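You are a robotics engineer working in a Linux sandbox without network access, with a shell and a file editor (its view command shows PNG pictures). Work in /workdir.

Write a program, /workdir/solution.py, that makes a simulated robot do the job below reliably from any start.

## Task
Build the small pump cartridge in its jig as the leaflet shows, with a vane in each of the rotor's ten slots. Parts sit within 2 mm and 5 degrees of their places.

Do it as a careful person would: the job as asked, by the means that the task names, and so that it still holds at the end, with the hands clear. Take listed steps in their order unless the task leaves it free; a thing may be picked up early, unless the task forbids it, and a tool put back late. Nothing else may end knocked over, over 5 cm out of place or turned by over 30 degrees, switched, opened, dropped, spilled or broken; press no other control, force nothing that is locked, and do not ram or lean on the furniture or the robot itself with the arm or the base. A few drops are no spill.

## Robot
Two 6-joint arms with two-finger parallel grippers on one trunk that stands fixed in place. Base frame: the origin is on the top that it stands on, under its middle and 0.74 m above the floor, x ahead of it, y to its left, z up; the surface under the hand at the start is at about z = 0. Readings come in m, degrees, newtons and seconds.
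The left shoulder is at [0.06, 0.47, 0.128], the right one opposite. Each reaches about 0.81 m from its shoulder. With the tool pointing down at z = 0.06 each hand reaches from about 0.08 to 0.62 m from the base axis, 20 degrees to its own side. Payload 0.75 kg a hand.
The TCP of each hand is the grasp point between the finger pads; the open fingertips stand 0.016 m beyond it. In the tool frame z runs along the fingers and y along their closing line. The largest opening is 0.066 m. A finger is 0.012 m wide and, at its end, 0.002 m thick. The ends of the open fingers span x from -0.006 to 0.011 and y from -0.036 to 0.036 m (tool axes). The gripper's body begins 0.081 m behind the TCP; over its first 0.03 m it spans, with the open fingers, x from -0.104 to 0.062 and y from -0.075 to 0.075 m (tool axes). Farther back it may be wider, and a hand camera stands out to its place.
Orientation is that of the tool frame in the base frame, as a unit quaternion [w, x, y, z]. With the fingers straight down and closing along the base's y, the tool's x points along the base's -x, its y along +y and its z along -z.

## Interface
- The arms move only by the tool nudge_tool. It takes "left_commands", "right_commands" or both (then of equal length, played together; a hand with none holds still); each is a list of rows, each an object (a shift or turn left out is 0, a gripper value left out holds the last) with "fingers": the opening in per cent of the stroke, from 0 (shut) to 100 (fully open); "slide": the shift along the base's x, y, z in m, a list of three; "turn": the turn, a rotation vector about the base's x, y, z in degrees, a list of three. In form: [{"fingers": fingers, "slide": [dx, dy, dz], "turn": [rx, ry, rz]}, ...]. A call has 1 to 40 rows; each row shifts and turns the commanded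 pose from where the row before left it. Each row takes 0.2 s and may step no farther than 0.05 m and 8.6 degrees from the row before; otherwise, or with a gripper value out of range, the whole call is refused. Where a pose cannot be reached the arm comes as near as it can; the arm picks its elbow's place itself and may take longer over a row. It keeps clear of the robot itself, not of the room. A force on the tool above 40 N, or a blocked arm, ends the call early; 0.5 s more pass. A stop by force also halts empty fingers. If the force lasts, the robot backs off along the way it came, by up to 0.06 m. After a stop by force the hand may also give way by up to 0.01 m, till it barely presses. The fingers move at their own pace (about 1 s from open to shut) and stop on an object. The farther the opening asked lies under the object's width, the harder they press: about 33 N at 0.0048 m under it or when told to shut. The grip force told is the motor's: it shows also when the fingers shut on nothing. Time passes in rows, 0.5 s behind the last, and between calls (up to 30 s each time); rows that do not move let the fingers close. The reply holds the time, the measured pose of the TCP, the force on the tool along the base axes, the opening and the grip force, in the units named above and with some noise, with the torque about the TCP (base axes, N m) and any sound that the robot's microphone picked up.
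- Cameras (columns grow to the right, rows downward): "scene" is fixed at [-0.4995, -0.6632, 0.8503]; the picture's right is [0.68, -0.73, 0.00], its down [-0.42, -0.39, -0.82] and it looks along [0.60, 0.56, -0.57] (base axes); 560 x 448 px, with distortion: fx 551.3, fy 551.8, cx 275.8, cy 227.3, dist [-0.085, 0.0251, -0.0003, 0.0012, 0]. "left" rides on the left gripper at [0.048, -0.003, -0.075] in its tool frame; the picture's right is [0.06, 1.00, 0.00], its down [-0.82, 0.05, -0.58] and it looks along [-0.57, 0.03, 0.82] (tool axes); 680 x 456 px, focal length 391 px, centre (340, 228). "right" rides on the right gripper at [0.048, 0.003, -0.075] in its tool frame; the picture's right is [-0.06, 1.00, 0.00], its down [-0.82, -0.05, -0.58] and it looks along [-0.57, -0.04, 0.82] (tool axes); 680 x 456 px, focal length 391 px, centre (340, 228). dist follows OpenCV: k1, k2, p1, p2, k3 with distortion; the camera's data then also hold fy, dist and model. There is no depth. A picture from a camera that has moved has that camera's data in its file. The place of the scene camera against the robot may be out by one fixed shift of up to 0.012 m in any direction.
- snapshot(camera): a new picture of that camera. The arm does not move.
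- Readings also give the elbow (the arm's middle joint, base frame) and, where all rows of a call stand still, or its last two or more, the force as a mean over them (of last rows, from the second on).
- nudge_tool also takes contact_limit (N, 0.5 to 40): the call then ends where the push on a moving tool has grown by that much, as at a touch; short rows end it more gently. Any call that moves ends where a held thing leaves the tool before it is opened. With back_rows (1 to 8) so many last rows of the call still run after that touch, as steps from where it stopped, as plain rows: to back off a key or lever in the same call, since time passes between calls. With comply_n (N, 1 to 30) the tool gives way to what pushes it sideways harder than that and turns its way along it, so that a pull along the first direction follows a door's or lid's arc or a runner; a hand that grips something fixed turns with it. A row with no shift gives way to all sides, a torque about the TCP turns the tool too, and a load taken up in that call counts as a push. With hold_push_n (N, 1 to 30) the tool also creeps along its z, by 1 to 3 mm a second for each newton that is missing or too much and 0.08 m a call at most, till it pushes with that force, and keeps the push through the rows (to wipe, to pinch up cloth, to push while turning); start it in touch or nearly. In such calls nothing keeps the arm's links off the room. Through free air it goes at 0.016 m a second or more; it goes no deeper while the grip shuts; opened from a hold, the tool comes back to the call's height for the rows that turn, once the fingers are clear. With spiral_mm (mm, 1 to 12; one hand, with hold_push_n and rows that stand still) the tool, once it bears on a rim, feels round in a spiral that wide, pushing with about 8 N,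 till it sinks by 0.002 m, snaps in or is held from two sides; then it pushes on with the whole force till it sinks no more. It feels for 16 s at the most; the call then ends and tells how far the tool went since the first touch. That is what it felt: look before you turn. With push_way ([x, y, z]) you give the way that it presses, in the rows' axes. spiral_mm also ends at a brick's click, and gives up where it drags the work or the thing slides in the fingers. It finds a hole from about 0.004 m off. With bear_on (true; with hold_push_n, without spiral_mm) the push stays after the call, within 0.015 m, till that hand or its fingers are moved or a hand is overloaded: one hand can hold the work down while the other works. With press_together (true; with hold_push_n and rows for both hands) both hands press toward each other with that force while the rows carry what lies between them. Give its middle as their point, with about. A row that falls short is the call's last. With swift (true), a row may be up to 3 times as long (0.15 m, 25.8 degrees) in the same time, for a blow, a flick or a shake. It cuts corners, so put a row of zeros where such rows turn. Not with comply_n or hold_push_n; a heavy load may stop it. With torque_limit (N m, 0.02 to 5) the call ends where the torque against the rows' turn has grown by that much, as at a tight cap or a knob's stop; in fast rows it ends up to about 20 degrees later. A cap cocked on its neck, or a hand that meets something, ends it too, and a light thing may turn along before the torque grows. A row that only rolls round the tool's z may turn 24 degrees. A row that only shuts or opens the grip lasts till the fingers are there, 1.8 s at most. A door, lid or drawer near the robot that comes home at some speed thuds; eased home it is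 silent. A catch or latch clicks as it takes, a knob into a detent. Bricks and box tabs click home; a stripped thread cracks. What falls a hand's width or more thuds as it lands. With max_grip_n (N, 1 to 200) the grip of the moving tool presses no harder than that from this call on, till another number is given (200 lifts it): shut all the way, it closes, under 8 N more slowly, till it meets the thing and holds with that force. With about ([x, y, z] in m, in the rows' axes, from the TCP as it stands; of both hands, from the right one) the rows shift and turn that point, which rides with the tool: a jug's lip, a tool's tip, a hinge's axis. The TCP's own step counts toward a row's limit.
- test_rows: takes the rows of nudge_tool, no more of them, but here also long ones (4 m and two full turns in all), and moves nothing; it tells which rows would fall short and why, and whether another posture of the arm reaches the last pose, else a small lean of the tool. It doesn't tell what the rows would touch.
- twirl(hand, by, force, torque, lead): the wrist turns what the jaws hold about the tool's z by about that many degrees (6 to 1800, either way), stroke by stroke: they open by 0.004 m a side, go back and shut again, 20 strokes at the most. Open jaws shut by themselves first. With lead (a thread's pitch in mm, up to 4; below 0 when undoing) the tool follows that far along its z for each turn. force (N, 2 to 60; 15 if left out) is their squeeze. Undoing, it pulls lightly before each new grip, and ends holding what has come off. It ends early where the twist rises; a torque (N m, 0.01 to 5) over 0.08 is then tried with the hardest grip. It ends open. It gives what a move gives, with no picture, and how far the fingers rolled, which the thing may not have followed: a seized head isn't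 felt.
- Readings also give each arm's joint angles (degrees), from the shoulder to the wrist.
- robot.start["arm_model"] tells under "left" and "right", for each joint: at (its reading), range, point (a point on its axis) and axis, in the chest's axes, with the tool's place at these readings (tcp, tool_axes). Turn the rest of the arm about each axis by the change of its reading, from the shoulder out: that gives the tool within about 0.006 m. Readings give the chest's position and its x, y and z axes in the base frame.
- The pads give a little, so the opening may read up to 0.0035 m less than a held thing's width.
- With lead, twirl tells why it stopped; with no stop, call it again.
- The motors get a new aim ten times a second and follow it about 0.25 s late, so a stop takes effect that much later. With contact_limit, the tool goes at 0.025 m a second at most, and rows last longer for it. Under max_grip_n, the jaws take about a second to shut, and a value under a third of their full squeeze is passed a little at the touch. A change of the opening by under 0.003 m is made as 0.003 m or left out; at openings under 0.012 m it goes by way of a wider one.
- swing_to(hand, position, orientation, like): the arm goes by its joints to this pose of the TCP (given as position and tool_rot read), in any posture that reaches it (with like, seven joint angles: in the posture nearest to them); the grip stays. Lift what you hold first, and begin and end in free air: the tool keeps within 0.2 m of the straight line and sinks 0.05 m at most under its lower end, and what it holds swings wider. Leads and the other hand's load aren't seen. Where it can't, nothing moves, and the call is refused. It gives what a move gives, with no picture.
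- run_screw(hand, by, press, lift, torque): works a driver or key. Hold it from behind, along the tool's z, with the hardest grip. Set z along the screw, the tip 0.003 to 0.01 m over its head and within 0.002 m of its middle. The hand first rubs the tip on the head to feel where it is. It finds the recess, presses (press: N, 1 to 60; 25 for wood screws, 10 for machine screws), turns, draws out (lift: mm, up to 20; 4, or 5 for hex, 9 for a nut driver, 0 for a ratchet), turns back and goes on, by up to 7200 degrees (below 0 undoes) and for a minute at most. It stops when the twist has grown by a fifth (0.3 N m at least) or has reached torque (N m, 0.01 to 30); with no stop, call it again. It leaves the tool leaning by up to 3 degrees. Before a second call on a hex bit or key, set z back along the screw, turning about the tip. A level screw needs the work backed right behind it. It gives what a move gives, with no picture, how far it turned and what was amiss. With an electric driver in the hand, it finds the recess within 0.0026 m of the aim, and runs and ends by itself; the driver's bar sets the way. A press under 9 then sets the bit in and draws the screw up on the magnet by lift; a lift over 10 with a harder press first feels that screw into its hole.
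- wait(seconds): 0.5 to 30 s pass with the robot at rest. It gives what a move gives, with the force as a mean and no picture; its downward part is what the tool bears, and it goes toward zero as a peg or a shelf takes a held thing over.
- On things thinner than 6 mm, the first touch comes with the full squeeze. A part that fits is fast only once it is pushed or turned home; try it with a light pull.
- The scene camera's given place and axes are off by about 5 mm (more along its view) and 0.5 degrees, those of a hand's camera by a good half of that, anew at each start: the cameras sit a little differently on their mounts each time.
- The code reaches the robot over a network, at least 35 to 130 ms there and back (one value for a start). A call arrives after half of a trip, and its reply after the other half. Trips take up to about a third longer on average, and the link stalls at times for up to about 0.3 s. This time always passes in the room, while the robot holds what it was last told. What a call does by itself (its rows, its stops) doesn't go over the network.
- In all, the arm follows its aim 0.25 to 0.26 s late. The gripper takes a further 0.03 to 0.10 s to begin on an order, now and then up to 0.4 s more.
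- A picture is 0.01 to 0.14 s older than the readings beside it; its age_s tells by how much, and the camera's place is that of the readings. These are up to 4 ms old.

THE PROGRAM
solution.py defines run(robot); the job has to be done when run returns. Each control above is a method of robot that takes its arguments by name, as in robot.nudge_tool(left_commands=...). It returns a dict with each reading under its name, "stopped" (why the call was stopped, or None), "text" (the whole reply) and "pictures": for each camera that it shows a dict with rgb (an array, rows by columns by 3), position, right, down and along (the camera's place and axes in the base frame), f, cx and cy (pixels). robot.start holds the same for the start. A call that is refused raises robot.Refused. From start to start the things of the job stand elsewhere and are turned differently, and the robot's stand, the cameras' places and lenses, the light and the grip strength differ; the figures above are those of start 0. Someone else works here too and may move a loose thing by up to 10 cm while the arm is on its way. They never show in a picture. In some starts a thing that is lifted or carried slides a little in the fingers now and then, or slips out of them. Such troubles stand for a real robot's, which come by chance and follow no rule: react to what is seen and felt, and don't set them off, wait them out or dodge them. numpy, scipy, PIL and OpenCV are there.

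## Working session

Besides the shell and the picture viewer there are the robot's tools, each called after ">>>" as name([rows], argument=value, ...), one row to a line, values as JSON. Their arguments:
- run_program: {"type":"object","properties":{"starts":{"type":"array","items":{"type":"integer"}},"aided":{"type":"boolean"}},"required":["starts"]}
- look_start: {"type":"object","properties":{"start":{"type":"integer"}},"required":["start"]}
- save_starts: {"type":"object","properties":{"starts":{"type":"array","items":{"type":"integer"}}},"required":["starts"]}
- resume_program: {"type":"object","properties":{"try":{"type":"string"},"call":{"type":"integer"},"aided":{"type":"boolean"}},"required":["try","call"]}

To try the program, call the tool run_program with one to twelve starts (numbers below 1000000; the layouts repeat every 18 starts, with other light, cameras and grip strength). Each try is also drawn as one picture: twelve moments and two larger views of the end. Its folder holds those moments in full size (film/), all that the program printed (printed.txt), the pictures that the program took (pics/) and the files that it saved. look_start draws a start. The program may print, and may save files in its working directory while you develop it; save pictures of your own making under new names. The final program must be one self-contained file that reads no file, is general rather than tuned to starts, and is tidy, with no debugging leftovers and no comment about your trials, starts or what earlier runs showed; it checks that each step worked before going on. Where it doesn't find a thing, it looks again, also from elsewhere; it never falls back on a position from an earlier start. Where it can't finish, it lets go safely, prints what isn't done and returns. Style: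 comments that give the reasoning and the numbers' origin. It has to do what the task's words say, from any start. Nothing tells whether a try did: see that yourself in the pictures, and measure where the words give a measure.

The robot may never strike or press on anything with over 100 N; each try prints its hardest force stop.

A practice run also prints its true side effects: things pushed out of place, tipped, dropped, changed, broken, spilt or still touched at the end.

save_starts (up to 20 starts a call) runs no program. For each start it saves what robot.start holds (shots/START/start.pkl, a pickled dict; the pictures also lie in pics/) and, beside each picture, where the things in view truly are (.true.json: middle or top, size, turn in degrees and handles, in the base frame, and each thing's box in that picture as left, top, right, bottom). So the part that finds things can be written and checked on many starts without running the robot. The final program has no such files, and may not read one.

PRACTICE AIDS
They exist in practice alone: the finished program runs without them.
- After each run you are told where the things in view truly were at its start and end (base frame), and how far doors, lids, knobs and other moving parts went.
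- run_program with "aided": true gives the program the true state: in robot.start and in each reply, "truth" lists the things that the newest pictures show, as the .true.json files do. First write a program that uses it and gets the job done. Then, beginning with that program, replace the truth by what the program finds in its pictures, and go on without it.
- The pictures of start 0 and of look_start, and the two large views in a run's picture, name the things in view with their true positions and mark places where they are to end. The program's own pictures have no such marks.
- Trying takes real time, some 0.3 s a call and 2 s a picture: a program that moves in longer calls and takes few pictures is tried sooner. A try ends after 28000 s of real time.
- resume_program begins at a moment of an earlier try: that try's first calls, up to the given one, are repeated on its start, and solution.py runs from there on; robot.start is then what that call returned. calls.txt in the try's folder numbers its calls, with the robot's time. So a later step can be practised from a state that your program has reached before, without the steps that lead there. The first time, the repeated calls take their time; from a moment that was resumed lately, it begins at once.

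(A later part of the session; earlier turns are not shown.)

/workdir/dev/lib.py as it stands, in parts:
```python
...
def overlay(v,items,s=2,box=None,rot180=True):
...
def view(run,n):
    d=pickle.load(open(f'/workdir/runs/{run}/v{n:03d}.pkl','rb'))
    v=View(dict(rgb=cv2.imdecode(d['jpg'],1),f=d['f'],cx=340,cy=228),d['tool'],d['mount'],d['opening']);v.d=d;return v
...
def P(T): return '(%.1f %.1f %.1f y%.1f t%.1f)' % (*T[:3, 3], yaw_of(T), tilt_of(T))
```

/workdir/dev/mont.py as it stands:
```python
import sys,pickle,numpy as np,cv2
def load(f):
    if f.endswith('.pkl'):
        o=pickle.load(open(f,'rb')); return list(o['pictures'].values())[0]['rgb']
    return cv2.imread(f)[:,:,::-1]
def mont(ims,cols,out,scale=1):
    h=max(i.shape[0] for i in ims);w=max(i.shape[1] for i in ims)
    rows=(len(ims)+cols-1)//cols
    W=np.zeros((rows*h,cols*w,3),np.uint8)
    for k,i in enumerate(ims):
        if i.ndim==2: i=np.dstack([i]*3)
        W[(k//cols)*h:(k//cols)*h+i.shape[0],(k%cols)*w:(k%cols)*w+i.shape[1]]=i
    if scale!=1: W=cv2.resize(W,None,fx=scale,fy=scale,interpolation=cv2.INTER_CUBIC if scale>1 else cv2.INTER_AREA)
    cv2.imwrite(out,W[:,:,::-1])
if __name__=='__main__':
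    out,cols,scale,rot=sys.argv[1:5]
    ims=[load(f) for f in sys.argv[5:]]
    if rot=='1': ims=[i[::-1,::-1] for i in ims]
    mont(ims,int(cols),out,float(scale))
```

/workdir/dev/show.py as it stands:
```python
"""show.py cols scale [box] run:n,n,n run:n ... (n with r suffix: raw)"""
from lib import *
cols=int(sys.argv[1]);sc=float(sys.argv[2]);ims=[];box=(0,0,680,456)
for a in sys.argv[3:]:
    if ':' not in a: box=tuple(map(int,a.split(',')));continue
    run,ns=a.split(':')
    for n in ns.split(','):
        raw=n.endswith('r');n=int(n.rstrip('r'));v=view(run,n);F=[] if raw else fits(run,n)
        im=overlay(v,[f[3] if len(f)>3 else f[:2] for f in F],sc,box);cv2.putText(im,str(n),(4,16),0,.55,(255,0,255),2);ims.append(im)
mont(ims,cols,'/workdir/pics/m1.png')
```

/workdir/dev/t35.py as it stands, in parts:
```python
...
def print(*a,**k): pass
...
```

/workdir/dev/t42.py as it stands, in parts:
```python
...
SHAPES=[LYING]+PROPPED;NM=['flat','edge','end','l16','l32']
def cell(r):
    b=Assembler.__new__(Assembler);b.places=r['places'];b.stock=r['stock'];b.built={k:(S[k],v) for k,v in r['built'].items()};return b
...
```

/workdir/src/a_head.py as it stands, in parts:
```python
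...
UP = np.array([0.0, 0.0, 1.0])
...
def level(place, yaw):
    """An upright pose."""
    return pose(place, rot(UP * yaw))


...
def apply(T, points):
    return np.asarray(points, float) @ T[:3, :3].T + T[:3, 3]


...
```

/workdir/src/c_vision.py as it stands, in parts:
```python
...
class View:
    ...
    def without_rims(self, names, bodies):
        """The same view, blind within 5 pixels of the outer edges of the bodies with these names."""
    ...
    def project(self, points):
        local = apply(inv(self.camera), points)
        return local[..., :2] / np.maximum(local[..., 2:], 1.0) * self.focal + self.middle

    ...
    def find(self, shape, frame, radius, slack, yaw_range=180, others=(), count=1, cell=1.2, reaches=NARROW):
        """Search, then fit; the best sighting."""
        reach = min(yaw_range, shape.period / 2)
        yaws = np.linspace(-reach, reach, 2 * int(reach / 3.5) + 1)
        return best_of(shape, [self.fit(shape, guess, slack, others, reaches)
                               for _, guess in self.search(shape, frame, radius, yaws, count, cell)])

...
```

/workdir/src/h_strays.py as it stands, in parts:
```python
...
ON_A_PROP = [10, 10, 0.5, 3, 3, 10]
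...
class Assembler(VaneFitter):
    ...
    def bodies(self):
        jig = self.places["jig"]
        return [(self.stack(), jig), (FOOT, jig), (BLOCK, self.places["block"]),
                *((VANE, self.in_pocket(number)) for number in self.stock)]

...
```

```bash
cd /workdir && grep -n 'RESCUE left True (300.7 279.8 1.4 y-43' -A 12 runs/056_start7/log.txt | cut -c1-330; grep -n 'RESCUE right True (301.2 -238.0' -A 12 runs/056_start9/log.txt | cut -c1-330;  grep -n 'RESCUE right True (299.0' -A 16 runs/056_start12/log.txt | cut -c1-250
```

```text
692:RESCUE left True (300.7 279.8 1.4 y-43.0 t0.0) 5.940678944348559 0 90 31.676880974332953
693- v95 find vane (299.3 278.8 1.3 y-44.4 t0.0) sc 0.82 n141
694-  entry [-0.44  0.04  3.19 -0.08 -0.03  0.06]
695- !! t1052.9 left stopped in row 9 (left hand): the force on the tool passed its limit at 40 N (the readings are from after the stop); the commanded pose is now the measured one {} (291.4 288.4 20.4)
696-The vanes: stopped in row 9 (left hand): the force on the tool passed its limit at 40 N (the readings are from after the stop); the commanded pose is now the measured one.
697- v96 find block (122.7 31.7 -0.4 y-25.3 t0.4) sc 0.79 n318
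698- v97 find block (123.2 31.4 -0.3 y-25.4 t0.6) sc 0.74 n287
699- v97 fit vane (80.6 -15.1 3.3 y-25.5 t0.6) sc -0.01 n79
700- v97 fit vane (81.6 -14.2 3.0 y-25.5 t4.1) sc 0.16 n76
701- v97 fit vane (80.5 -14.9 3.3 y-25.6 t4.3) sc -0.05 n78
702- v97 fit vane (93.4 12.1 3.4 y-25.4 t0.6) sc 0.02 n79
703- v97 fit vane (93.4 12.2 3.4 y-25.2 t3.8) sc 0.02 n77
704- v97 fit vane (93.4 12.4 3.4 y-25.4 t4.3) sc 0.03 n78
693:RESCUE right True (301.2 -238.0 -0.6 y45.2 t0.0) 5.364759044077839 1 -90 7.125564918115824
694- v99 find vane (305.5 -238.8 -0.6 y45.2 t0.0) sc 0.78 n135
695-  entry [ 0.17 -0.8   1.87  0.13 -0.19 -0.07]
696- !! t1146.7 right stopped in row 8 (right hand): the force on the tool passed its limit at 40 N (the readings are from after the stop); the commanded pose is now the measured one {} (296.7 -248.6 17.9)
697-The vanes: stopped in row 8 (right hand): the force on the tool passed its limit at 40 N (the readings are from after the stop); the commanded pose is now the measured one.
698- !! t1152.3 right row 3 (row 3: the arm can't take that pose from this posture; short by 0.014 m and 1.0 degrees) {} (297.5 -249.5 80.1)
699- v100 find block (254.0 -79.4 -0.2 y20.9 t0.4) sc 0.81 n301
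700- v101 find block (254.4 -79.4 -0.6 y20.7 t0.5) sc 0.79 n289
701- v101 fit vane (257.8 -142.6 3.3 y20.6 t0.5) sc 0.26 n87
702- v101 fit vane (258.1 -142.2 3.3 y21.2 t3.7) sc 0.11 n81
703- v101 fit vane (257.3 -141.2 3.3 y20.3 t4.0) sc 0.20 n83
704- v101 fit vane (247.4 -114.3 3.4 y21.0 t0.5) sc 0.14 n80
705- v101 fit vane (247.2 -114.1 3.4 y20.6 t3.7) sc 0.06 n79
619:RESCUE right True (299.0 -200.4 0.7 y44.9 t0.0) 5.854138796163721 8 -90 11.13106975843997
620- !! t949.5 right row 7 (row 7: the arm can't take that pose from this posture; short by 0.006 m and 1.0 degrees) {} (256.2 -238.9 85.6)
621- v89 find vane (299.4 -201.7 0.6 y44.4 t0.0) sc 0.65 n141
622-  entry [ 0.06  0.29  4.08 -0.41 -0.22  0.45]
623- v90 find vane (300.2 -202.1 0.4 y44.8 t0.0) sc 0.61 n122
624-touched [-0.39  0.88  0.01  0.58 -0.62 -0.65] [-4.7 -7.  11. ]
625- !! t973.1 right row 4 (row 4: the arm can't take that pose from this posture; short by 0.007 m and 1.0 degrees) {} (288.9 -209.2 71.9)
626- !! t974.0 right row 2 (row 2: the arm can't take that pose from this posture; short by 0.019 m and 0.0 degrees) {} (289.5 -209.6 80.0)
627- !! t974.8 right row 1 (row 1: the arm can't take that pose from this posture; short by 0.01 m and 0.0 degrees) {} (289.6 -210.1 81.3)
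628- !! t975.7 right row 1 (row 1: the arm can't take that pose from this posture; short by 0.01 m and 0.0 degrees) {} (289.4 -210.0 82.2)
629-The vanes: the right arm does not get there.
630-  sink 20.0 20.0 (289.4 -210.0 82.2) [-0.9 -0.3 -5.1]
631-  sink 22.1 13.0 (291.4 -206.0 84.3) [0.1 0.2 4. ]
632- !! t979.0 right None {'heard': 'thud'} (291.3 -206.1 84.2)
633-TRUTH [([340.0, -215.0, 1.0], -91.0, 90, 3)]
634- v91 find block (234.7 -89.2 0.8 y-31.0 t0.5) sc 0.81 n248
635- v92 find block (235.5 -89.4 0.3 y-31.3 t0.6) sc 0.82 n247
```

```bash
cd /workdir && grep -n 'DRAG' -A 4 runs/056_start15/log.txt | cut -c1-200 | head -60; grep -c . runs/056_start15/moves.txt
```

```text
563:DRAG right (323.7 -56.1 1.9 y20.5 t0.0) [-15.56  15.56   0.  ] 2.0 0
564-  entry [-0.32 -0.62  2.34 -0.02 -0.63 -0.55]
565-STRAY? 0 (322.9 -56.3 1.9 y20.9 t0.0) 0.6430732552086397
566-FOUND (0, '(322.9 -56.3 1.9 y20.9 t0.0)') views 86 88 cpu 1
567-RESCUE right True (322.9 -56.3 1.9 y20.9 t0.0) 117.43461773435438 1 90 2.8440536887086276
568:DRAG right (322.9 -56.3 1.9 y-159.1 t0.0) [-15.56 -15.56   0.  ] 2.0 0
569-  entry [ 0.07  0.12  2.29  0.04 -0.22 -0.28]
570-STRAY? 0 (323.2 -56.4 1.9 y20.9 t0.0) 0.6634306763639489
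571-FOUND (0, '(323.2 -56.4 1.9 y20.9 t0.0)') views 89 91 cpu 1
572-RESCUE right True (323.2 -56.4 1.9 y20.9 t0.0) 117.76499677350326 0 90 2.9184632012264897
573:DRAG right (323.2 -56.4 1.9 y-159.1 t0.0) [-15.56 -15.56   0.  ] 2.0 0
574-  entry [-0.45 -0.11  2.48 -0.03 -0.05 -0.22]
575-STRAY? 0 (324.2 -56.3 1.9 y21.0 t0.0) 0.7329699423093772
576-FOUND (0, '(324.2 -56.3 1.9 y21.0 t0.0)') views 92 94 cpu 1
577-RESCUE right True (324.2 -56.3 1.9 y21.0 t0.0) 118.18601209348863 0 90 2.9504632012264898
578:DRAG right (324.2 -56.3 1.9 y-159.0 t0.0) [-15.56 -15.56   0.  ] 2.0 0
579-  entry [-0.23  0.19  4.36  0.04  0.03 -0.34]
580-STRAY? 0 (324.9 -55.4 1.9 y20.6 t0.0) 0.6618741678272578
581-FOUND (0, '(324.9 -55.4 1.9 y20.6 t0.0)') views 95 97 cpu 1
582-RESCUE right True (324.9 -55.4 1.9 y20.6 t0.0) 123.63230060018878 0 90 2.9264632012264897
583:DRAG right (324.9 -55.4 1.9 y-159.4 t0.0) [-15.56 -15.56   0.  ] 2.0 0
584-  entry [-0.14  0.21  2.27 -0.25  0.26  0.37]
585-TRUTH [([319.0, -48.0, 1.0], 111.0, 90, 3)]
586-STRAY? 0 (325.8 -54.9 1.9 y20.4 t0.0) 0.6749277221599923
587-FOUND (0, '(325.8 -54.9 1.9 y20.4 t0.0)') views 98 100 cpu 1
--
589:DRAG right (325.8 -54.9 1.9 y-159.6 t0.0) [-15.56 -15.56   0.  ] 2.0 0
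590-  entry [ 0.3  -0.13  2.5  -0.08  0.01  0.16]
591-STRAY? 0 (325.7 -55.2 1.9 y20.6 t0.0) 0.6878936044409036
592-FOUND (0, '(325.7 -55.2 1.9 y20.6 t0.0)') views 101 103 cpu 1
593-The vanes: it cannot be got hold of.
--
634:DRAG right (325.8 -54.9 1.9 y-159.8 t0.0) [-15.56 -15.56   0.  ] 2.0 0
635-  entry [ 0.06 -0.53  3.79  0.   -0.21 -0.22]
636-TRUTH [([330.0, -26.0, 1.0], 111.0, 90, 3)]
637-STRAY? 0 (336.7 -33.2 1.9 y20.6 t0.0) 0.7326793414695084
638-FOUND (0, '(336.7 -33.2 1.9 y20.6 t0.0)') views 110 112 cpu 1
--
745:DRAG right (322.4 -211.9 1.9 y20.1 t0.0) [ 0. 22.  0.] 9.0 0
746-  entry [-0.36  0.01  3.94  0.2  -0.25  0.33]
747-TRUTH [([311.0, -180.0, 1.0], 110.0, 90, 3)]
748-STRAY? 0 (315.5 -187.0 1.9 y20.6 t0.0) 0.7107829374613639
749-FOUND (0, '(315.5 -187.0 1.9 y20.6 t0.0)') views 138 140 cpu 1
1050
```

```bash
cd /workdir && awk '$3=="r"' runs/056_start15/moves.txt | grep -n 'w0\.[0-9] ' | head -50 | cut -c1-130; echo; grep ' t114[3-7]\.' runs/056_start9/moves.txt | cut -c1-140; echo;  grep ' t10\(49\|5[0-3]\)\.' runs/056_start7/moves.txt | cut -c1-140
```

```text
356:462 t950.4 r (327.7 -55.4 57.0) F[1. 1. 3.] w0.0 g26 sent 19 [ -0.2  -6.5 -38.7 -28.5  -9.5  30.7] op0.0 
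357:463 t953.2 r (324.5 -55.7 31.0) F[-2. -4.  3.] w0.0 g26 sent 10 [ -3.3   0.3 -25.1  -1.2  -0.2  -0.3]  
358:464 t954.5 r (323.8 -54.6 26.1) F[-2. -4.  3.] w0.0 g26 sent 3 [ 0.6  1.4 -5.4  0.  -0.3 -0.2]  
359:465 t955.7 r (324.1 -54.9 22.6) F[-2. -1.  3.] w0.0 g26 sent 2 [ 1.  -2.9 -4.2 -0.   0.5 -0.9]  
360:466 t956.9 r (325.1 -54.4 23.4) F[ -5. -10.  -0.] w0.0 g26 sent 2 [ 2.8  1.6  3.9 -0.1 -0.4  0.7]  
361:467 t958.0 r (325.3 -55.1 22.6) F[-1. -2.  2.] w0.0 g26 sent 2 [-2.3 -3.  -3.2 -0.8  0.3  0.2]  
362:468 t959.2 r (324.8 -56.1 21.9) F[ 6. 13.  1.] w0.0 g25 sent 2 [-0.8  1.9  8.4  1.3 -0.8 -0.4]  
363:469 t960.4 r (323.9 -56.1 22.1) F[-4. -9.  2.] w0.0 g25 sent 2 [-1.2  1.2 -7.1 -0.8  1.   0.5]  
364:470 t961.5 r (324.5 -54.6 21.7) F[-4. -7.  2.] w0.0 g25 sent 2 [ 2.2  1.9 -0.2  0.6 -0.7 -0.5]  
365:471 t962.7 r (324.3 -55.9 21.9) F[ 6. 12.  0.] w0.0 g26 sent 2 [-0.8 -2.4  6.4  0.3 -0.4 -0. ]  
366:472 t965.0 r (324.4 -54.6 21.1) F[-4. -7. 15.] w0.0 g26 sent 8 [ -0.6  -2.5 -20.4  -1.1   1.5   0.6]  
367:473 t968.2 r (303.2 -45.9 19.3) F[-0. -0.  1.] w0.0 g26 sent 12 [-22.7  11.1  10.5   0.6  -0.4  -0.1]  
368:474 t970.8 r (302.1 -46.0 51.4) F[ 0. -0. -5.] w0.0 g26 sent 9 [ 0.9  4.  49.4  0.8  0.   0.6]  
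375:481 t996.8 r (323.6 -59.1 144.6) F[ -5. -12.  -3.] w0.0 g24 sent 48 [  -3.8    5.5  -39.3    6.4  -38.1 -176.4] op0.0 
376:482 t999.1 r (324.1 -57.8 43.1) F[1. 2. 3.] w0.0 g24 
377:483 t1001.3 r (319.2 -56.8 26.6) F[2. 5. 2.] w0.0 g24 sent 7 [ -3.9   2.5 -11.9   1.3  -0.7   0.6]  
378:484 t1002.7 r (321.9 -57.2 24.8) F[-2. -3.  1.] w0.0 g23 sent 3 [ 4.4 -1.6 -4.7  0.1 -0.2 -0.7]  
379:485 t1003.8 r (320.0 -56.5 22.6) F[-4. -6.  1.] w0.0 g24 sent 2 [-2.9  2.  -1.3 -0.  -0.1  0.4]  
380:486 t1005.0 r (320.8 -55.1 21.4) F[3. 8. 0.] w0.0 g24 sent 2 [ 2.7 -0.2  3.1  0.6  0.3  0.3]  
381:487 t1006.1 r (321.2 -56.4 21.8) F[ 3.  6. -2.] w0.0 g24 sent 2 [ 0.6 -2.3  3.4 -0.3 -0.4 -0.8]  
382:488 t1008.5 r (321.7 -54.1 20.8) F[-2. -2.  9.] w0.0 g24 sent 8 [ -0.8   0.3 -17.   -0.3   0.7   0.7]  
383:489 t1011.9 r (329.1 -36.1 18.9) F[ -6. -14.   6.] w0.0 g24 sent 13 [ 8.  24.1  4.4  0.4  0.1  0.3]  
384:490 t1014.4 r (329.9 -33.6 55.8) F[ 1.  2. -5.] w0.0 g24 sent 9 [ 1.1  2.2 56.2  1.1 -0.5 -0. ]  
391:497 t1040.9 r (320.9 -58.2 145.9) F[-2. -6. -0.] w0.0 g26 sent 48 [  -5.7    6.6  -43.9    3.1  -38.8 -176.3] op0.0 
392:498 t1043.2 r (320.1 -58.3 44.6) F[2. 2. 3.] w0.0 g26 
393:499 t1045.4 r (321.4 -56.0 27.1) F[2. 4. 2.] w0.0 g26 sent 7 [  1.6   1.7 -15.7   1.3  -0.9   0.2]  
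394:500 t1046.8 r (321.5 -57.4 23.9) F[1. 3. 3.] w0.0 g26 sent 3 [ 0.3 -0.7 -3.6  0.  -0.1 -0.3]  
395:501 t1047.9 r (322.6 -54.4 24.7) F[ -5. -10.   0.] w0.0 g26 sent 2 [ 1.5  4.8  2.1  0.7 -0.1  0.7]  
396:502 t1049.3 r (321.0 -56.7 22.0) F[0. 1. 1.] w0.0 g26 sent 3 [-2.2 -4.6 -2.  -0.6  0.1 -0.6]  
397:503 t1051.7 r (321.6 -53.7 20.7) F[ 1.  4. 13.] w0.0 g26 sent 8 [  1.1  -1.  -11.8  -0.2   0.2   0.1]  
398:504 t1055.0 r (328.5 -35.9 19.0) F[ -8. -14.   8.] w0.0 g26 sent 13 [ 8.1 23.8  4.2  0.4  0.2  0.3]  
399:505 t1057.6 r (329.1 -34.7 52.9) F[ 1.  1. -6.] w0.0 g26 sent 9 [ 1.1  2.2 56.2  1.1 -0.5 -0. ]  
406:512 t1083.7 r (322.7 -55.7 145.8) F[ -6. -12.  -4.] w0.0 g26 sent 48 [  -4.6    9.5  -44.1    3.6  -38.7 -177.1] op0.0 
407:513 t1086.0 r (321.9 -55.2 43.4) F[1. 2. 2.] w0.0 g26 
408:514 t1088.0 r (322.3 -56.2 27.3) F[ 5.  9. -1.] w0.0 g26 sent 6 [ 2.3 -0.  -4.1  2.2 -1.2  0.5]  
409:515 t1089.3 r (322.4 -57.8 22.7) F[1. 4. 2.] w0.0 g26 sent 3 [ -0.8  -2.4 -14.5  -1.1   0.4  -0.1]  
410:516 t1090.5 r (322.2 -56.2 23.9) F[ -5. -10.   1.] w0.0 g25 sent 2 [-0.1  3.3  2.7  0.5  0.2 -0.5]  
411:517 t1093.1 r (322.6 -53.3 20.5) F[ 1.  6. 15.] w0.0 g26 sent 9 [  0.1  -3.  -14.7  -0.5  -0.2   0.5]  
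412:518 t1096.4 r (329.4 -37.0 18.9) F[ -7. -14.   8.] w0.0 g26 sent 13 [ 8.9 23.3  4.3  0.3  0.2  0.5]  
413:519 t1099.0 r (330.4 -34.7 53.7) F[ 0.  3. -5.] w0.0 g26 sent 9 [ 1.1  2.2 56.2  1.1 -0.5 -0. ]  
420:526 t1125.3 r (325.1 -56.5 147.5) F[-0. -1.  1.] w0.0 g25 sent 48 [  -3.2    8.7  -41.2    3.5  -39.3 -176.7] op0.0 
421:527 t1127.6 r (325.0 -56.0 45.4) F[2. 3. 2.] w0.0 g26 
422:528 t1129.8 r (322.2 -56.0 28.2) F[3. 7. 1.] w0.0 g26 sent 7 [ -1.7   1.2 -12.1   1.5  -0.7   0.6]  
423:529 t1131.2 r (322.8 -55.5 26.4) F[-1. -1.  2.] w0.0 g25 sent 3 [ 0.7 -0.2 -6.7 -0.2 -0.1  0. ]  
424:530 t1132.3 r (323.5 -54.1 25.0) F[-3. -4.  2.] w0.0 g26 sent 2 [ 2.3  2.6 -0.2  0.4 -0.3 -0.2]  
425:531 t1133.5 r (323.1 -55.2 24.1) F[-2. -5.  0.] w0.0 g26 sent 2 [-0.4 -2.8 -1.1 -0.8  0.3 -0.3]  
426:532 t1134.6 r (323.0 -55.3 21.8) F[-2. -6.  4.] w0.0 g26 sent 2 [-0.7 -1.9 -4.9 -0.2  0.4  0.6]  
427:533 t1137.0 r (323.8 -52.3 20.5) F[ 0.  6. 15.] w0.0 g26 sent 8 [ 0.2 -0.3 -9.7  0.2 -0.3 -0.7]  
428:534 t1140.4 r (330.8 -35.0 19.0) F[ -8. -14.   9.] w0.0 g26 sent 13 [ 8.2 23.9  4.4  0.4  0.3  0.5]  
429:535 t1142.9 r (331.7 -33.8 51.6) F[ 0.  1. -5.] w0.0 g26 sent 9 [ 1.1  2.2 56.2  1.1 -0.5 -0. ]  

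564 t1143.3 r (295.3 -250.1 18.2) F[ 1. -1.  5.] w19.9 g0 sent 3 [ -6.4  -4.3 -11.   -1.7   1.7  -0.1]  
565 t1144.5 r (295.2 -250.1 18.1) F[1. 0. 6.] w19.7 g0 sent 2 [ 0.2 -0.  -0.1  0.6 -0.1 -0. ]  
566 t1146.7 r (296.7 -248.6 17.9) F[ 0.  0. -3.] w19.7 g0 sent 7 [-0.6  0.9 -9.  -0.2 -0.1  0.3]  
567 t1147.8 r (297.7 -248.8 18.6) F[1. 0. 2.] w30.7 g0 sent 0  op30.7 

515 t1049.5 l (289.3 289.3 21.7) F[ 2. -1.  4.] w20.1 g0 sent 2 [-1.6 -2.1 -1.5 -0.2  0.1 -0.3]  
516 t1050.7 l (288.2 289.2 21.4) F[-2. -2.  3.] w20.1 g0 sent 2 [ 1.3  0.2  0.2 -0.   0.1 -0. ]  
517 t1052.9 l (291.4 288.4 20.4) F[-4.  2.  2.] w20.1 g0 sent 8 [ -1.2   1.2 -11.3   0.3   0.   -0.2]  
```

```bash
cd /workdir/dev && python3 show.py 3 0.8 056_start15:85r,88r 056_start2:58r,59r,62r 056_start13:134r,135r 056_start15:159r,160r
```

```text
(no output)
```

View /workdir/pics/m1.png

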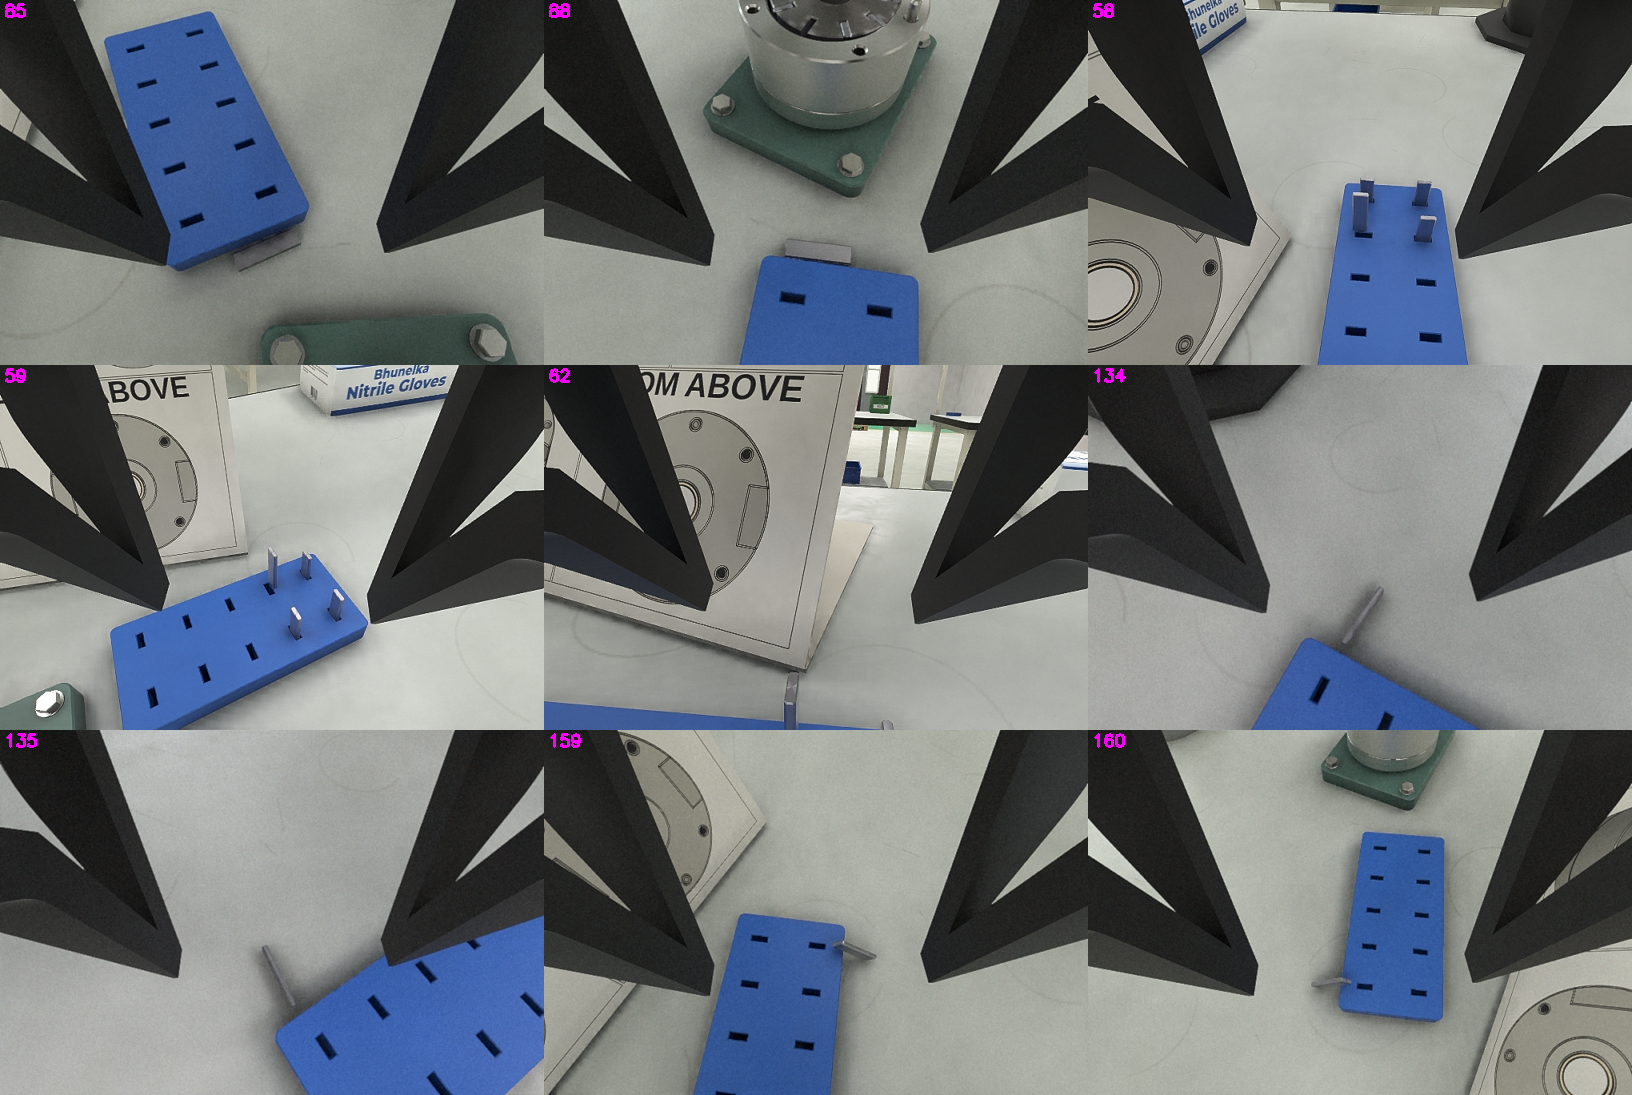

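```bash
cd /workdir/dev && cat lib.py | head -40; python3 - <<'EOF'
import pickle,numpy as np
np.set_printoptions(precision=1,suppress=True,linewidth=160)
for r,ns in (('056_start12',(89,90,97,98)),('056_start9',(99,124,125)),('056_start15',(118,119))):
    for n in ns:
        d=pickle.load(open('/workdir/runs/%s/v%03d.pkl'%(r,n),'rb'));print(r,n,d['tool'][:3,3],d['angles'])
st=pickle.load(open('/workdir/shots/0/start.pkl','rb'));print(st['arm_model']['right']['range'])
EOF
grep ' t9\(7[0-9]\)\.' /workdir/runs/056_start12/moves.txt | cut -c1-140
```

```text
"""offline helpers: loads the src files into one namespace"""
import sys,glob,pickle,time; sys.path.insert(0,'/workdir/dev')
for _f in sorted(glob.glob('/workdir/src/[a-y]_*.py')): exec(compile(open(_f).read(),_f,'exec'))
from mont import mont
np.set_printoptions(linewidth=200,suppress=True,precision=2)
def rd(r,h):
    w,x,y,z=r[h+'_tool_rot'];return pose(np.array(r[h+'_position'])*1000,Rotation.from_quat([x,y,z,w]).as_matrix())
def nominal(h):
    s=1 if h=='left' else -1
    al=unit(np.array([-.5738,.0345*s,.8183]));ri=np.array([.06*s,.9982,0]);ri=unit(ri-al*(ri@al))
    return pose([47.6,-2.9*s,-75.7],np.array([ri,np.cross(al,ri),al]).T)
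def overlay(v,items,s=2,box=None,rot180=True):
    L=[it if isinstance(it,np.ndarray) else (v.outline(it[0],it[1],it[2] if len(it)>2 else ())[1]) for it in items]
    uv=np.vstack(L+[np.zeros((0,2))])
    if box is None and len(uv): lo=np.maximum(uv.min(0)-12,0).astype(int);hi=np.minimum(uv.max(0)+12,[679,455]).astype(int)
    else: box=box or (0,0,680,456);lo,hi=np.array(box[:2]),np.array(box[2:])
    im=cv2.resize(v.rgb[lo[1]:hi[1],lo[0]:hi[0]].astype(np.uint8),None,fx=s,fy=s,interpolation=cv2.INTER_CUBIC).copy()
    for k,u_ in enumerate(L):
        for u in u_: cv2.circle(im,tuple(np.round(((u-lo+.5)*s-.5)*16).astype(int)),10 if s<3 else 14,[(255,0,0),(0,255,0),(255,255,0),(255,0,255),(0,255,255)][k%5],-1,cv2.LINE_AA,4)
    return im[::-1,::-1].copy() if rot180 else im
SH={s.name:s for s in(JIG,ROTOR,RING,COVER,BLOCK,VANE)}
def view(run,n):
    d=pickle.load(open(f'/workdir/runs/{run}/v{n:03d}.pkl','rb'))
    v=View(dict(rgb=cv2.imdecode(d['jpg'],1),f=d['f'],cx=340,cy=228),d['tool'],d['mount'],d['opening']);v.d=d;return v
def fits(run,n): return [(SH.get(f[1]),*f[2:]) for f in pickle.load(open(f'/workdir/runs/{run}/fits.pkl','rb')) if f[0]==n]
def PT(T): return '(%.1f %.1f %.1f)' % tuple(T[:3, 3])
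def P(T): return '(%.1f %.1f %.1f y%.1f t%.1f)' % (*T[:3, 3], yaw_of(T), tilt_of(T))
056_start12 89 [ 256.  -242.8   56.6] [ 51.4 -16.2 158.1  24.6  -8.7 -20.7]
056_start12 90 [ 289.3 -211.6   17.2] [ 51.3   2.2 151.6  15.1 -20.7 -10.4]
056_start12 97 [ 277.  -214.7   52.2] [ 73.8   3.8 136.5 -65.7  48.3 123.8]
056_start12 98 [ 324.2 -216.2   18.6] [ 64.7  12.1 134.9 -78.6  41.1 130.8]
056_start9 99 [ 258.  -279.9   52.7] [ 42.2 -21.3 162.2 -28.8  -4.3  24.4]
056_start9 124 [ 260.6 -284.8   50.6] [ 40.2 -20.9 162.8 -34.8  -5.9  29.3]
056_start9 125 [ 296.9 -248.2   17.9] [ 41.8  -0.9 156.3  -7.8 -20.8   3.6]
056_start15 118 [264.9 -69.6  48.4] [  58.5   59.    39.1   15.7  124.8 -162.4]
056_start15 119 [ 235.1 -100.4   18.4] [  59.8   49.6   63.6   14.2  109.9 -166.4]
[[-175.0, 175.0], [-104.0, 70.0], [0.0, 0.0], [2.0, 178.0], [-175.0, 175.0], [-105.0, 126.0], [-175.0, 175.0]]
486 t971.6 r (288.9 -209.2 53.8) F[-1.  2. -6.] w8.6 g23 sent 9 [ 4.2  5.2 49.4  0.7 -0.5 -0. ]  
487 t973.1 r (288.9 -209.2 71.9) F[-0.  1. -4.] w8.6 g23 sent 64 [-34.4 124.2  15.  -78.9 -99.1 142.6]  
488 t974.0 r (289.5 -209.6 80.0) F[-1. -1. -7.] w8.6 g23 sent 54 [ -33.8  123.1   -3.4  -77.6 -103.6  140.8]  
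489 t974.8 r (289.6 -210.1 81.3) F[ 1. -1. -8.] w8.6 g23 sent 53 [ -34.2  123.4  -11.5  -77.7 -103.5  140.2]  
490 t975.7 r (289.4 -210.0 82.2) F[-1. -0. -5.] w8.6 g23 sent 53 [ -34.3  123.9  -12.8  -77.7 -103.5  140.2]  
491 t977.5 r (291.4 -206.0 84.3) F[0. 0. 4.] w8.6 g23 sent 5 [ 0.  0. -7.  0.  0.  0.]  
492 t979.0 r (291.3 -206.1 84.2) F[0. 1. 1.] w19.6 g0 sent 0  op19.6 
493 t979.8 r (291.3 -206.1 84.2) F[-0.  1.  1.] w19.6 g0 sent 0   
```

```bash
cd /workdir && grep -v '^ v\|^   slot\|^  sink\|^  feel\|^turned\|^held\|^at grasp\|^  entry\|^STRAY' runs/056_start2/log.txt | sed -n '8,60p' | cut -c1-210; grep -B3 'block is no longer' runs/056_start2/log.txt | cut -c1-150
```

```text
REACHED (-0.1 -0.9 -13.7 y0.2 t1.4)
SEATED ring (0.7 0.4 31.3 y-0.0 t0.8) 0.6418454840409259
STATE ringed time 243.6
EMPTY 10
STOCK [0, 1, 2, 3, 4, 5, 6, 7, 8, 9] unknown set()
STATION left (90, 1, array([   inf,  44.61,  31.57,  27.74,  24.23, 106.38,  40.23,  32.37,  29.92,  27.65]))
VANE Move(cost=np.float64(24.66550132058061), number=4, side=180, lean=-22, slot=np.float64(108.0), facing=180, turn=np.float64(35.33555713650537)) 91
VANE Move(cost=np.float64(24.143183390323507), number=9, side=0, lean=-22, slot=np.float64(72.0), facing=180, turn=np.float64(37.24309756492781)) 89
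VANE Move(cost=np.float64(26.637337150129746), number=8, side=0, lean=-22, slot=np.float64(36.0), facing=180, turn=np.float64(38.44641284452581)) 88
VANE Move(cost=np.float64(26.21244132819467), number=7, side=0, lean=-22, slot=np.float64(0.0), facing=180, turn=np.float64(37.15944687823526)) 89
VANE Move(cost=np.float64(29.343095449927016), number=3, side=0, lean=-15, slot=np.float64(324.0), facing=180, turn=np.float64(39.32091846647364)) 447
VANE Move(cost=np.float64(26.897978019482945), number=2, side=0, lean=-15, slot=np.float64(288.0), facing=180, turn=np.float64(36.488693568697045)) 450
VANE Move(cost=np.float64(38.392967475374846), number=6, side=0, lean=-22, slot=np.float64(252.0), facing=180, turn=np.float64(36.03431554975111)) 90
DROP vane (333.9 -46.6 165.7) jig (276.0 153.5 0.8)
The vanes: it slipped out of the fingers.
 !! t638.0 left row 7 (row 7: the arm is stretched; short by 0.006 m and 0.0 degrees) {} (334.4 -45.5 189.5)
TRUTH [([329.0, -50.0, 33.0], 0.0, 0, 34)]
STOCK [0, 1, 5] unknown set()
FOUND (4, '(405.8 -44.0 0.8 y84.4 t0.0)') views 58 62 cpu 20
EMPTY 4
STOCK [0, 1, 5, 6] unknown set()
STATION right (-100, 1, array([34.63, 41.65, 81.57,   inf,   inf, 31.67, 37.04, 42.31, 56.02, 62.48]))
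VANE Move(cost=np.float64(285.0773173323179), number=0, side=180, lean=-47, slot=np.float64(252.0), facing=0, turn=0) 89
The vanes: the block is no longer where it was.
STOCK [0, 1, 5] unknown set()
FOUND None views 77 83 cpu 18
EMPTY 4
STOCK [0, 1, 5, 6] unknown set()
STATION right (-110, 1, array([25.7 , 30.62, 67.58,   inf,   inf, 42.23, 47.64, 52.21, 57.44, 63.72]))
VANE Move(cost=np.float64(267.2901113369768), number=0, side=180, lean=-47, slot=np.float64(252.0), facing=0, turn=0) 89
The vanes: one of them is out of reach.
TRUTH [([330.0, -63.0, 28.0], 2.0, 48, 25)]
STOCK [1, 5] unknown set()
FOUND None views 94 97 cpu 17
EMPTY 3
STOCK [1, 5] unknown set()
STATION left (90, 1, array([   inf,  44.37,  31.16,  27.33,  23.78, 109.87,  40.4 ,  31.93,  29.5 ,  27.07]))
VANE Move(cost=np.float64(86.06658704025105), number=1, side=0, lean=-15, slot=np.float64(216.0), facing=180, turn=np.float64(54.0)) 53
RELAY right 5 40.71537095515829 -8 0 3 0
The vanes: the fingers shut to 8.8 mm instead of 2.8 mm.
TRUTH [([330.0, -66.0, 28.0], -2.0, 47, 25)]
STOCK [5] unknown set()
FOUND (3, '(422.0 -62.0 1.2 y82.2 t0.0)') views 111 116 cpu 16
EMPTY 2
STOCK [5] unknown set()
STATION right (-110, 1, array([36.35, 39.21, 67.78,   inf,   inf, 31.08, 36.03, 41.18, 48.48, 54.35]))
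The vanes: one of them is out of reach.
STOCK [5] unknown set()
FOUND None views 125 127 cpu 18
EMPTY 2
STOCK [5] unknown set()
STATION right (-110, 1, array([36.33, 38.9 , 66.2 ,   inf,   inf, 31.21, 36.22, 41.4 , 48.7 , 54.4 ]))
The vanes: one of them is out of reach.
STATION right (-100, 1, array([34.63, 41.65, 81.57,   inf,   inf, 31.67, 37.04, 42.31, 56.02, 62.48]))
VANE Move(cost=np.float64(285.0773173323179), number=0, side=180, lean=-47, slot=np.float64(252.0), facing=0, turn=0) 89
 v73 find block (297.5 -10.7 -1.3 y-1.2 t0.4) sc 0.49 n128
The vanes: the block is no longer where it was.
```

```bash
cd /workdir/dev && cat > t48.py <<'EOF'
from t42 import *
def show(run,n0,close=()):
    r=pickle.load(open(f'/workdir/runs/{run}/stray{n0:03d}.pkl','rb'));b=cell(r);print(run,r['truth2'],r['points'][0]);V=[view(run,n0+k) for k in (1,2)]
    rim=[v.without_rims(("foot","block"),b.bodies()) for v in V]
    c=np.array(r['truth2'][0][0]);ims=[]
    for w in rim+[view(run,n) for n in close]:
        best=[]
        for shape,nm in zip(SHAPES,NM):
            s=w.find(shape,level((*c[:2],b.places['jig'][2,3]+(16 if c[2]>30 else 0)),0),22,ON_A_PROP,180,b.bodies(),count=3,cell=1.0);best.append((s.score,nm,shape,s))
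        print('  ',' | '.join('%s %.2f n%d %s'%(nm,sc,s.seen,P(s.pose)) for sc,nm,sh,s in sorted(best,key=lambda t:-t[0])[:2]))
        sc,nm,sh,s=max(best,key=lambda t:t[0]);px=w.project(apply(s.pose,UP*5)).astype(int);x,y=np.clip(px,50,[629,405])
        ims.append(overlay(w,[(sh,s.pose,b.bodies())],3,(x-50,y-50,x+50,y+50)))
    return ims
ims=show('056_start13',131,(134,135))+show('056_start15',158)+show('056_start5',59)+show('056_start2',57)
mont(ims,5,'/workdir/pics/m1.png')
EOF
python3 t48.py
```

```text
056_start13 [([203.0, -235.0, 5.0], -128.0, 90, 10)] [ 241.7  -225.51    0.  ]
   edge 0.54 n118 (200.1 -238.5 2.6 y-7.4 t3.1) | l16 0.44 n75 (219.4 -222.6 2.7 y-12.1 t0.7)
   edge 0.59 n108 (200.3 -240.6 2.6 y-7.9 t0.3) | l32 0.55 n80 (215.1 -223.1 2.7 y171.9 t1.1)
   l32 0.41 n129 (217.6 -222.9 2.7 y1.1 t2.5) | l16 0.37 n138 (217.4 -219.4 2.7 y1.0 t1.6)
   end 0.60 n131 (220.6 -223.3 2.7 y-90.6 t2.9) | edge 0.44 n149 (220.6 -240.5 2.7 y-89.9 t2.5)
056_start15 [([335.0, -198.0, 15.0], 20.0, 133, 30)] [ 358.35 -182.91    0.  ]
   l16 0.48 n70 (342.4 -207.3 2.0 y-94.6 t0.8) | edge 0.46 n60 (344.4 -209.4 2.0 y2.5 t1.4)
   l16 0.37 n92 (343.0 -210.4 1.9 y-101.1 t0.2) | edge 0.36 n118 (328.1 -195.0 2.0 y90.2 t2.7)
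056_start5 [([172.0, 100.0, 5.0], -23.0, 90, 10)] [258.78 106.82   0.  ]
   l16 0.39 n50 (182.4 105.9 1.2 y-115.6 t0.0) | l32 0.35 n47 (182.4 106.8 1.2 y-120.1 t0.1)
   edge 0.69 n94 (180.1 103.8 1.2 y-21.8 t1.4) | l16 0.47 n49 (183.0 108.0 1.2 y-120.7 t0.7)
056_start2 [([329.0, -50.0, 33.0], 0.0, 0, 34)] [333.95 -46.65   0.  ]
   flat 0.84 n103 (336.5 -58.3 16.9 y-87.9 t5.1) | end 0.70 n138 (336.0 -47.5 16.7 y-3.3 t2.9)
   end 0.58 n128 (334.5 -45.1 16.9 y-24.9 t1.1) | edge 0.51 n126 (344.9 -49.7 16.8 y-24.7 t0.2)
```

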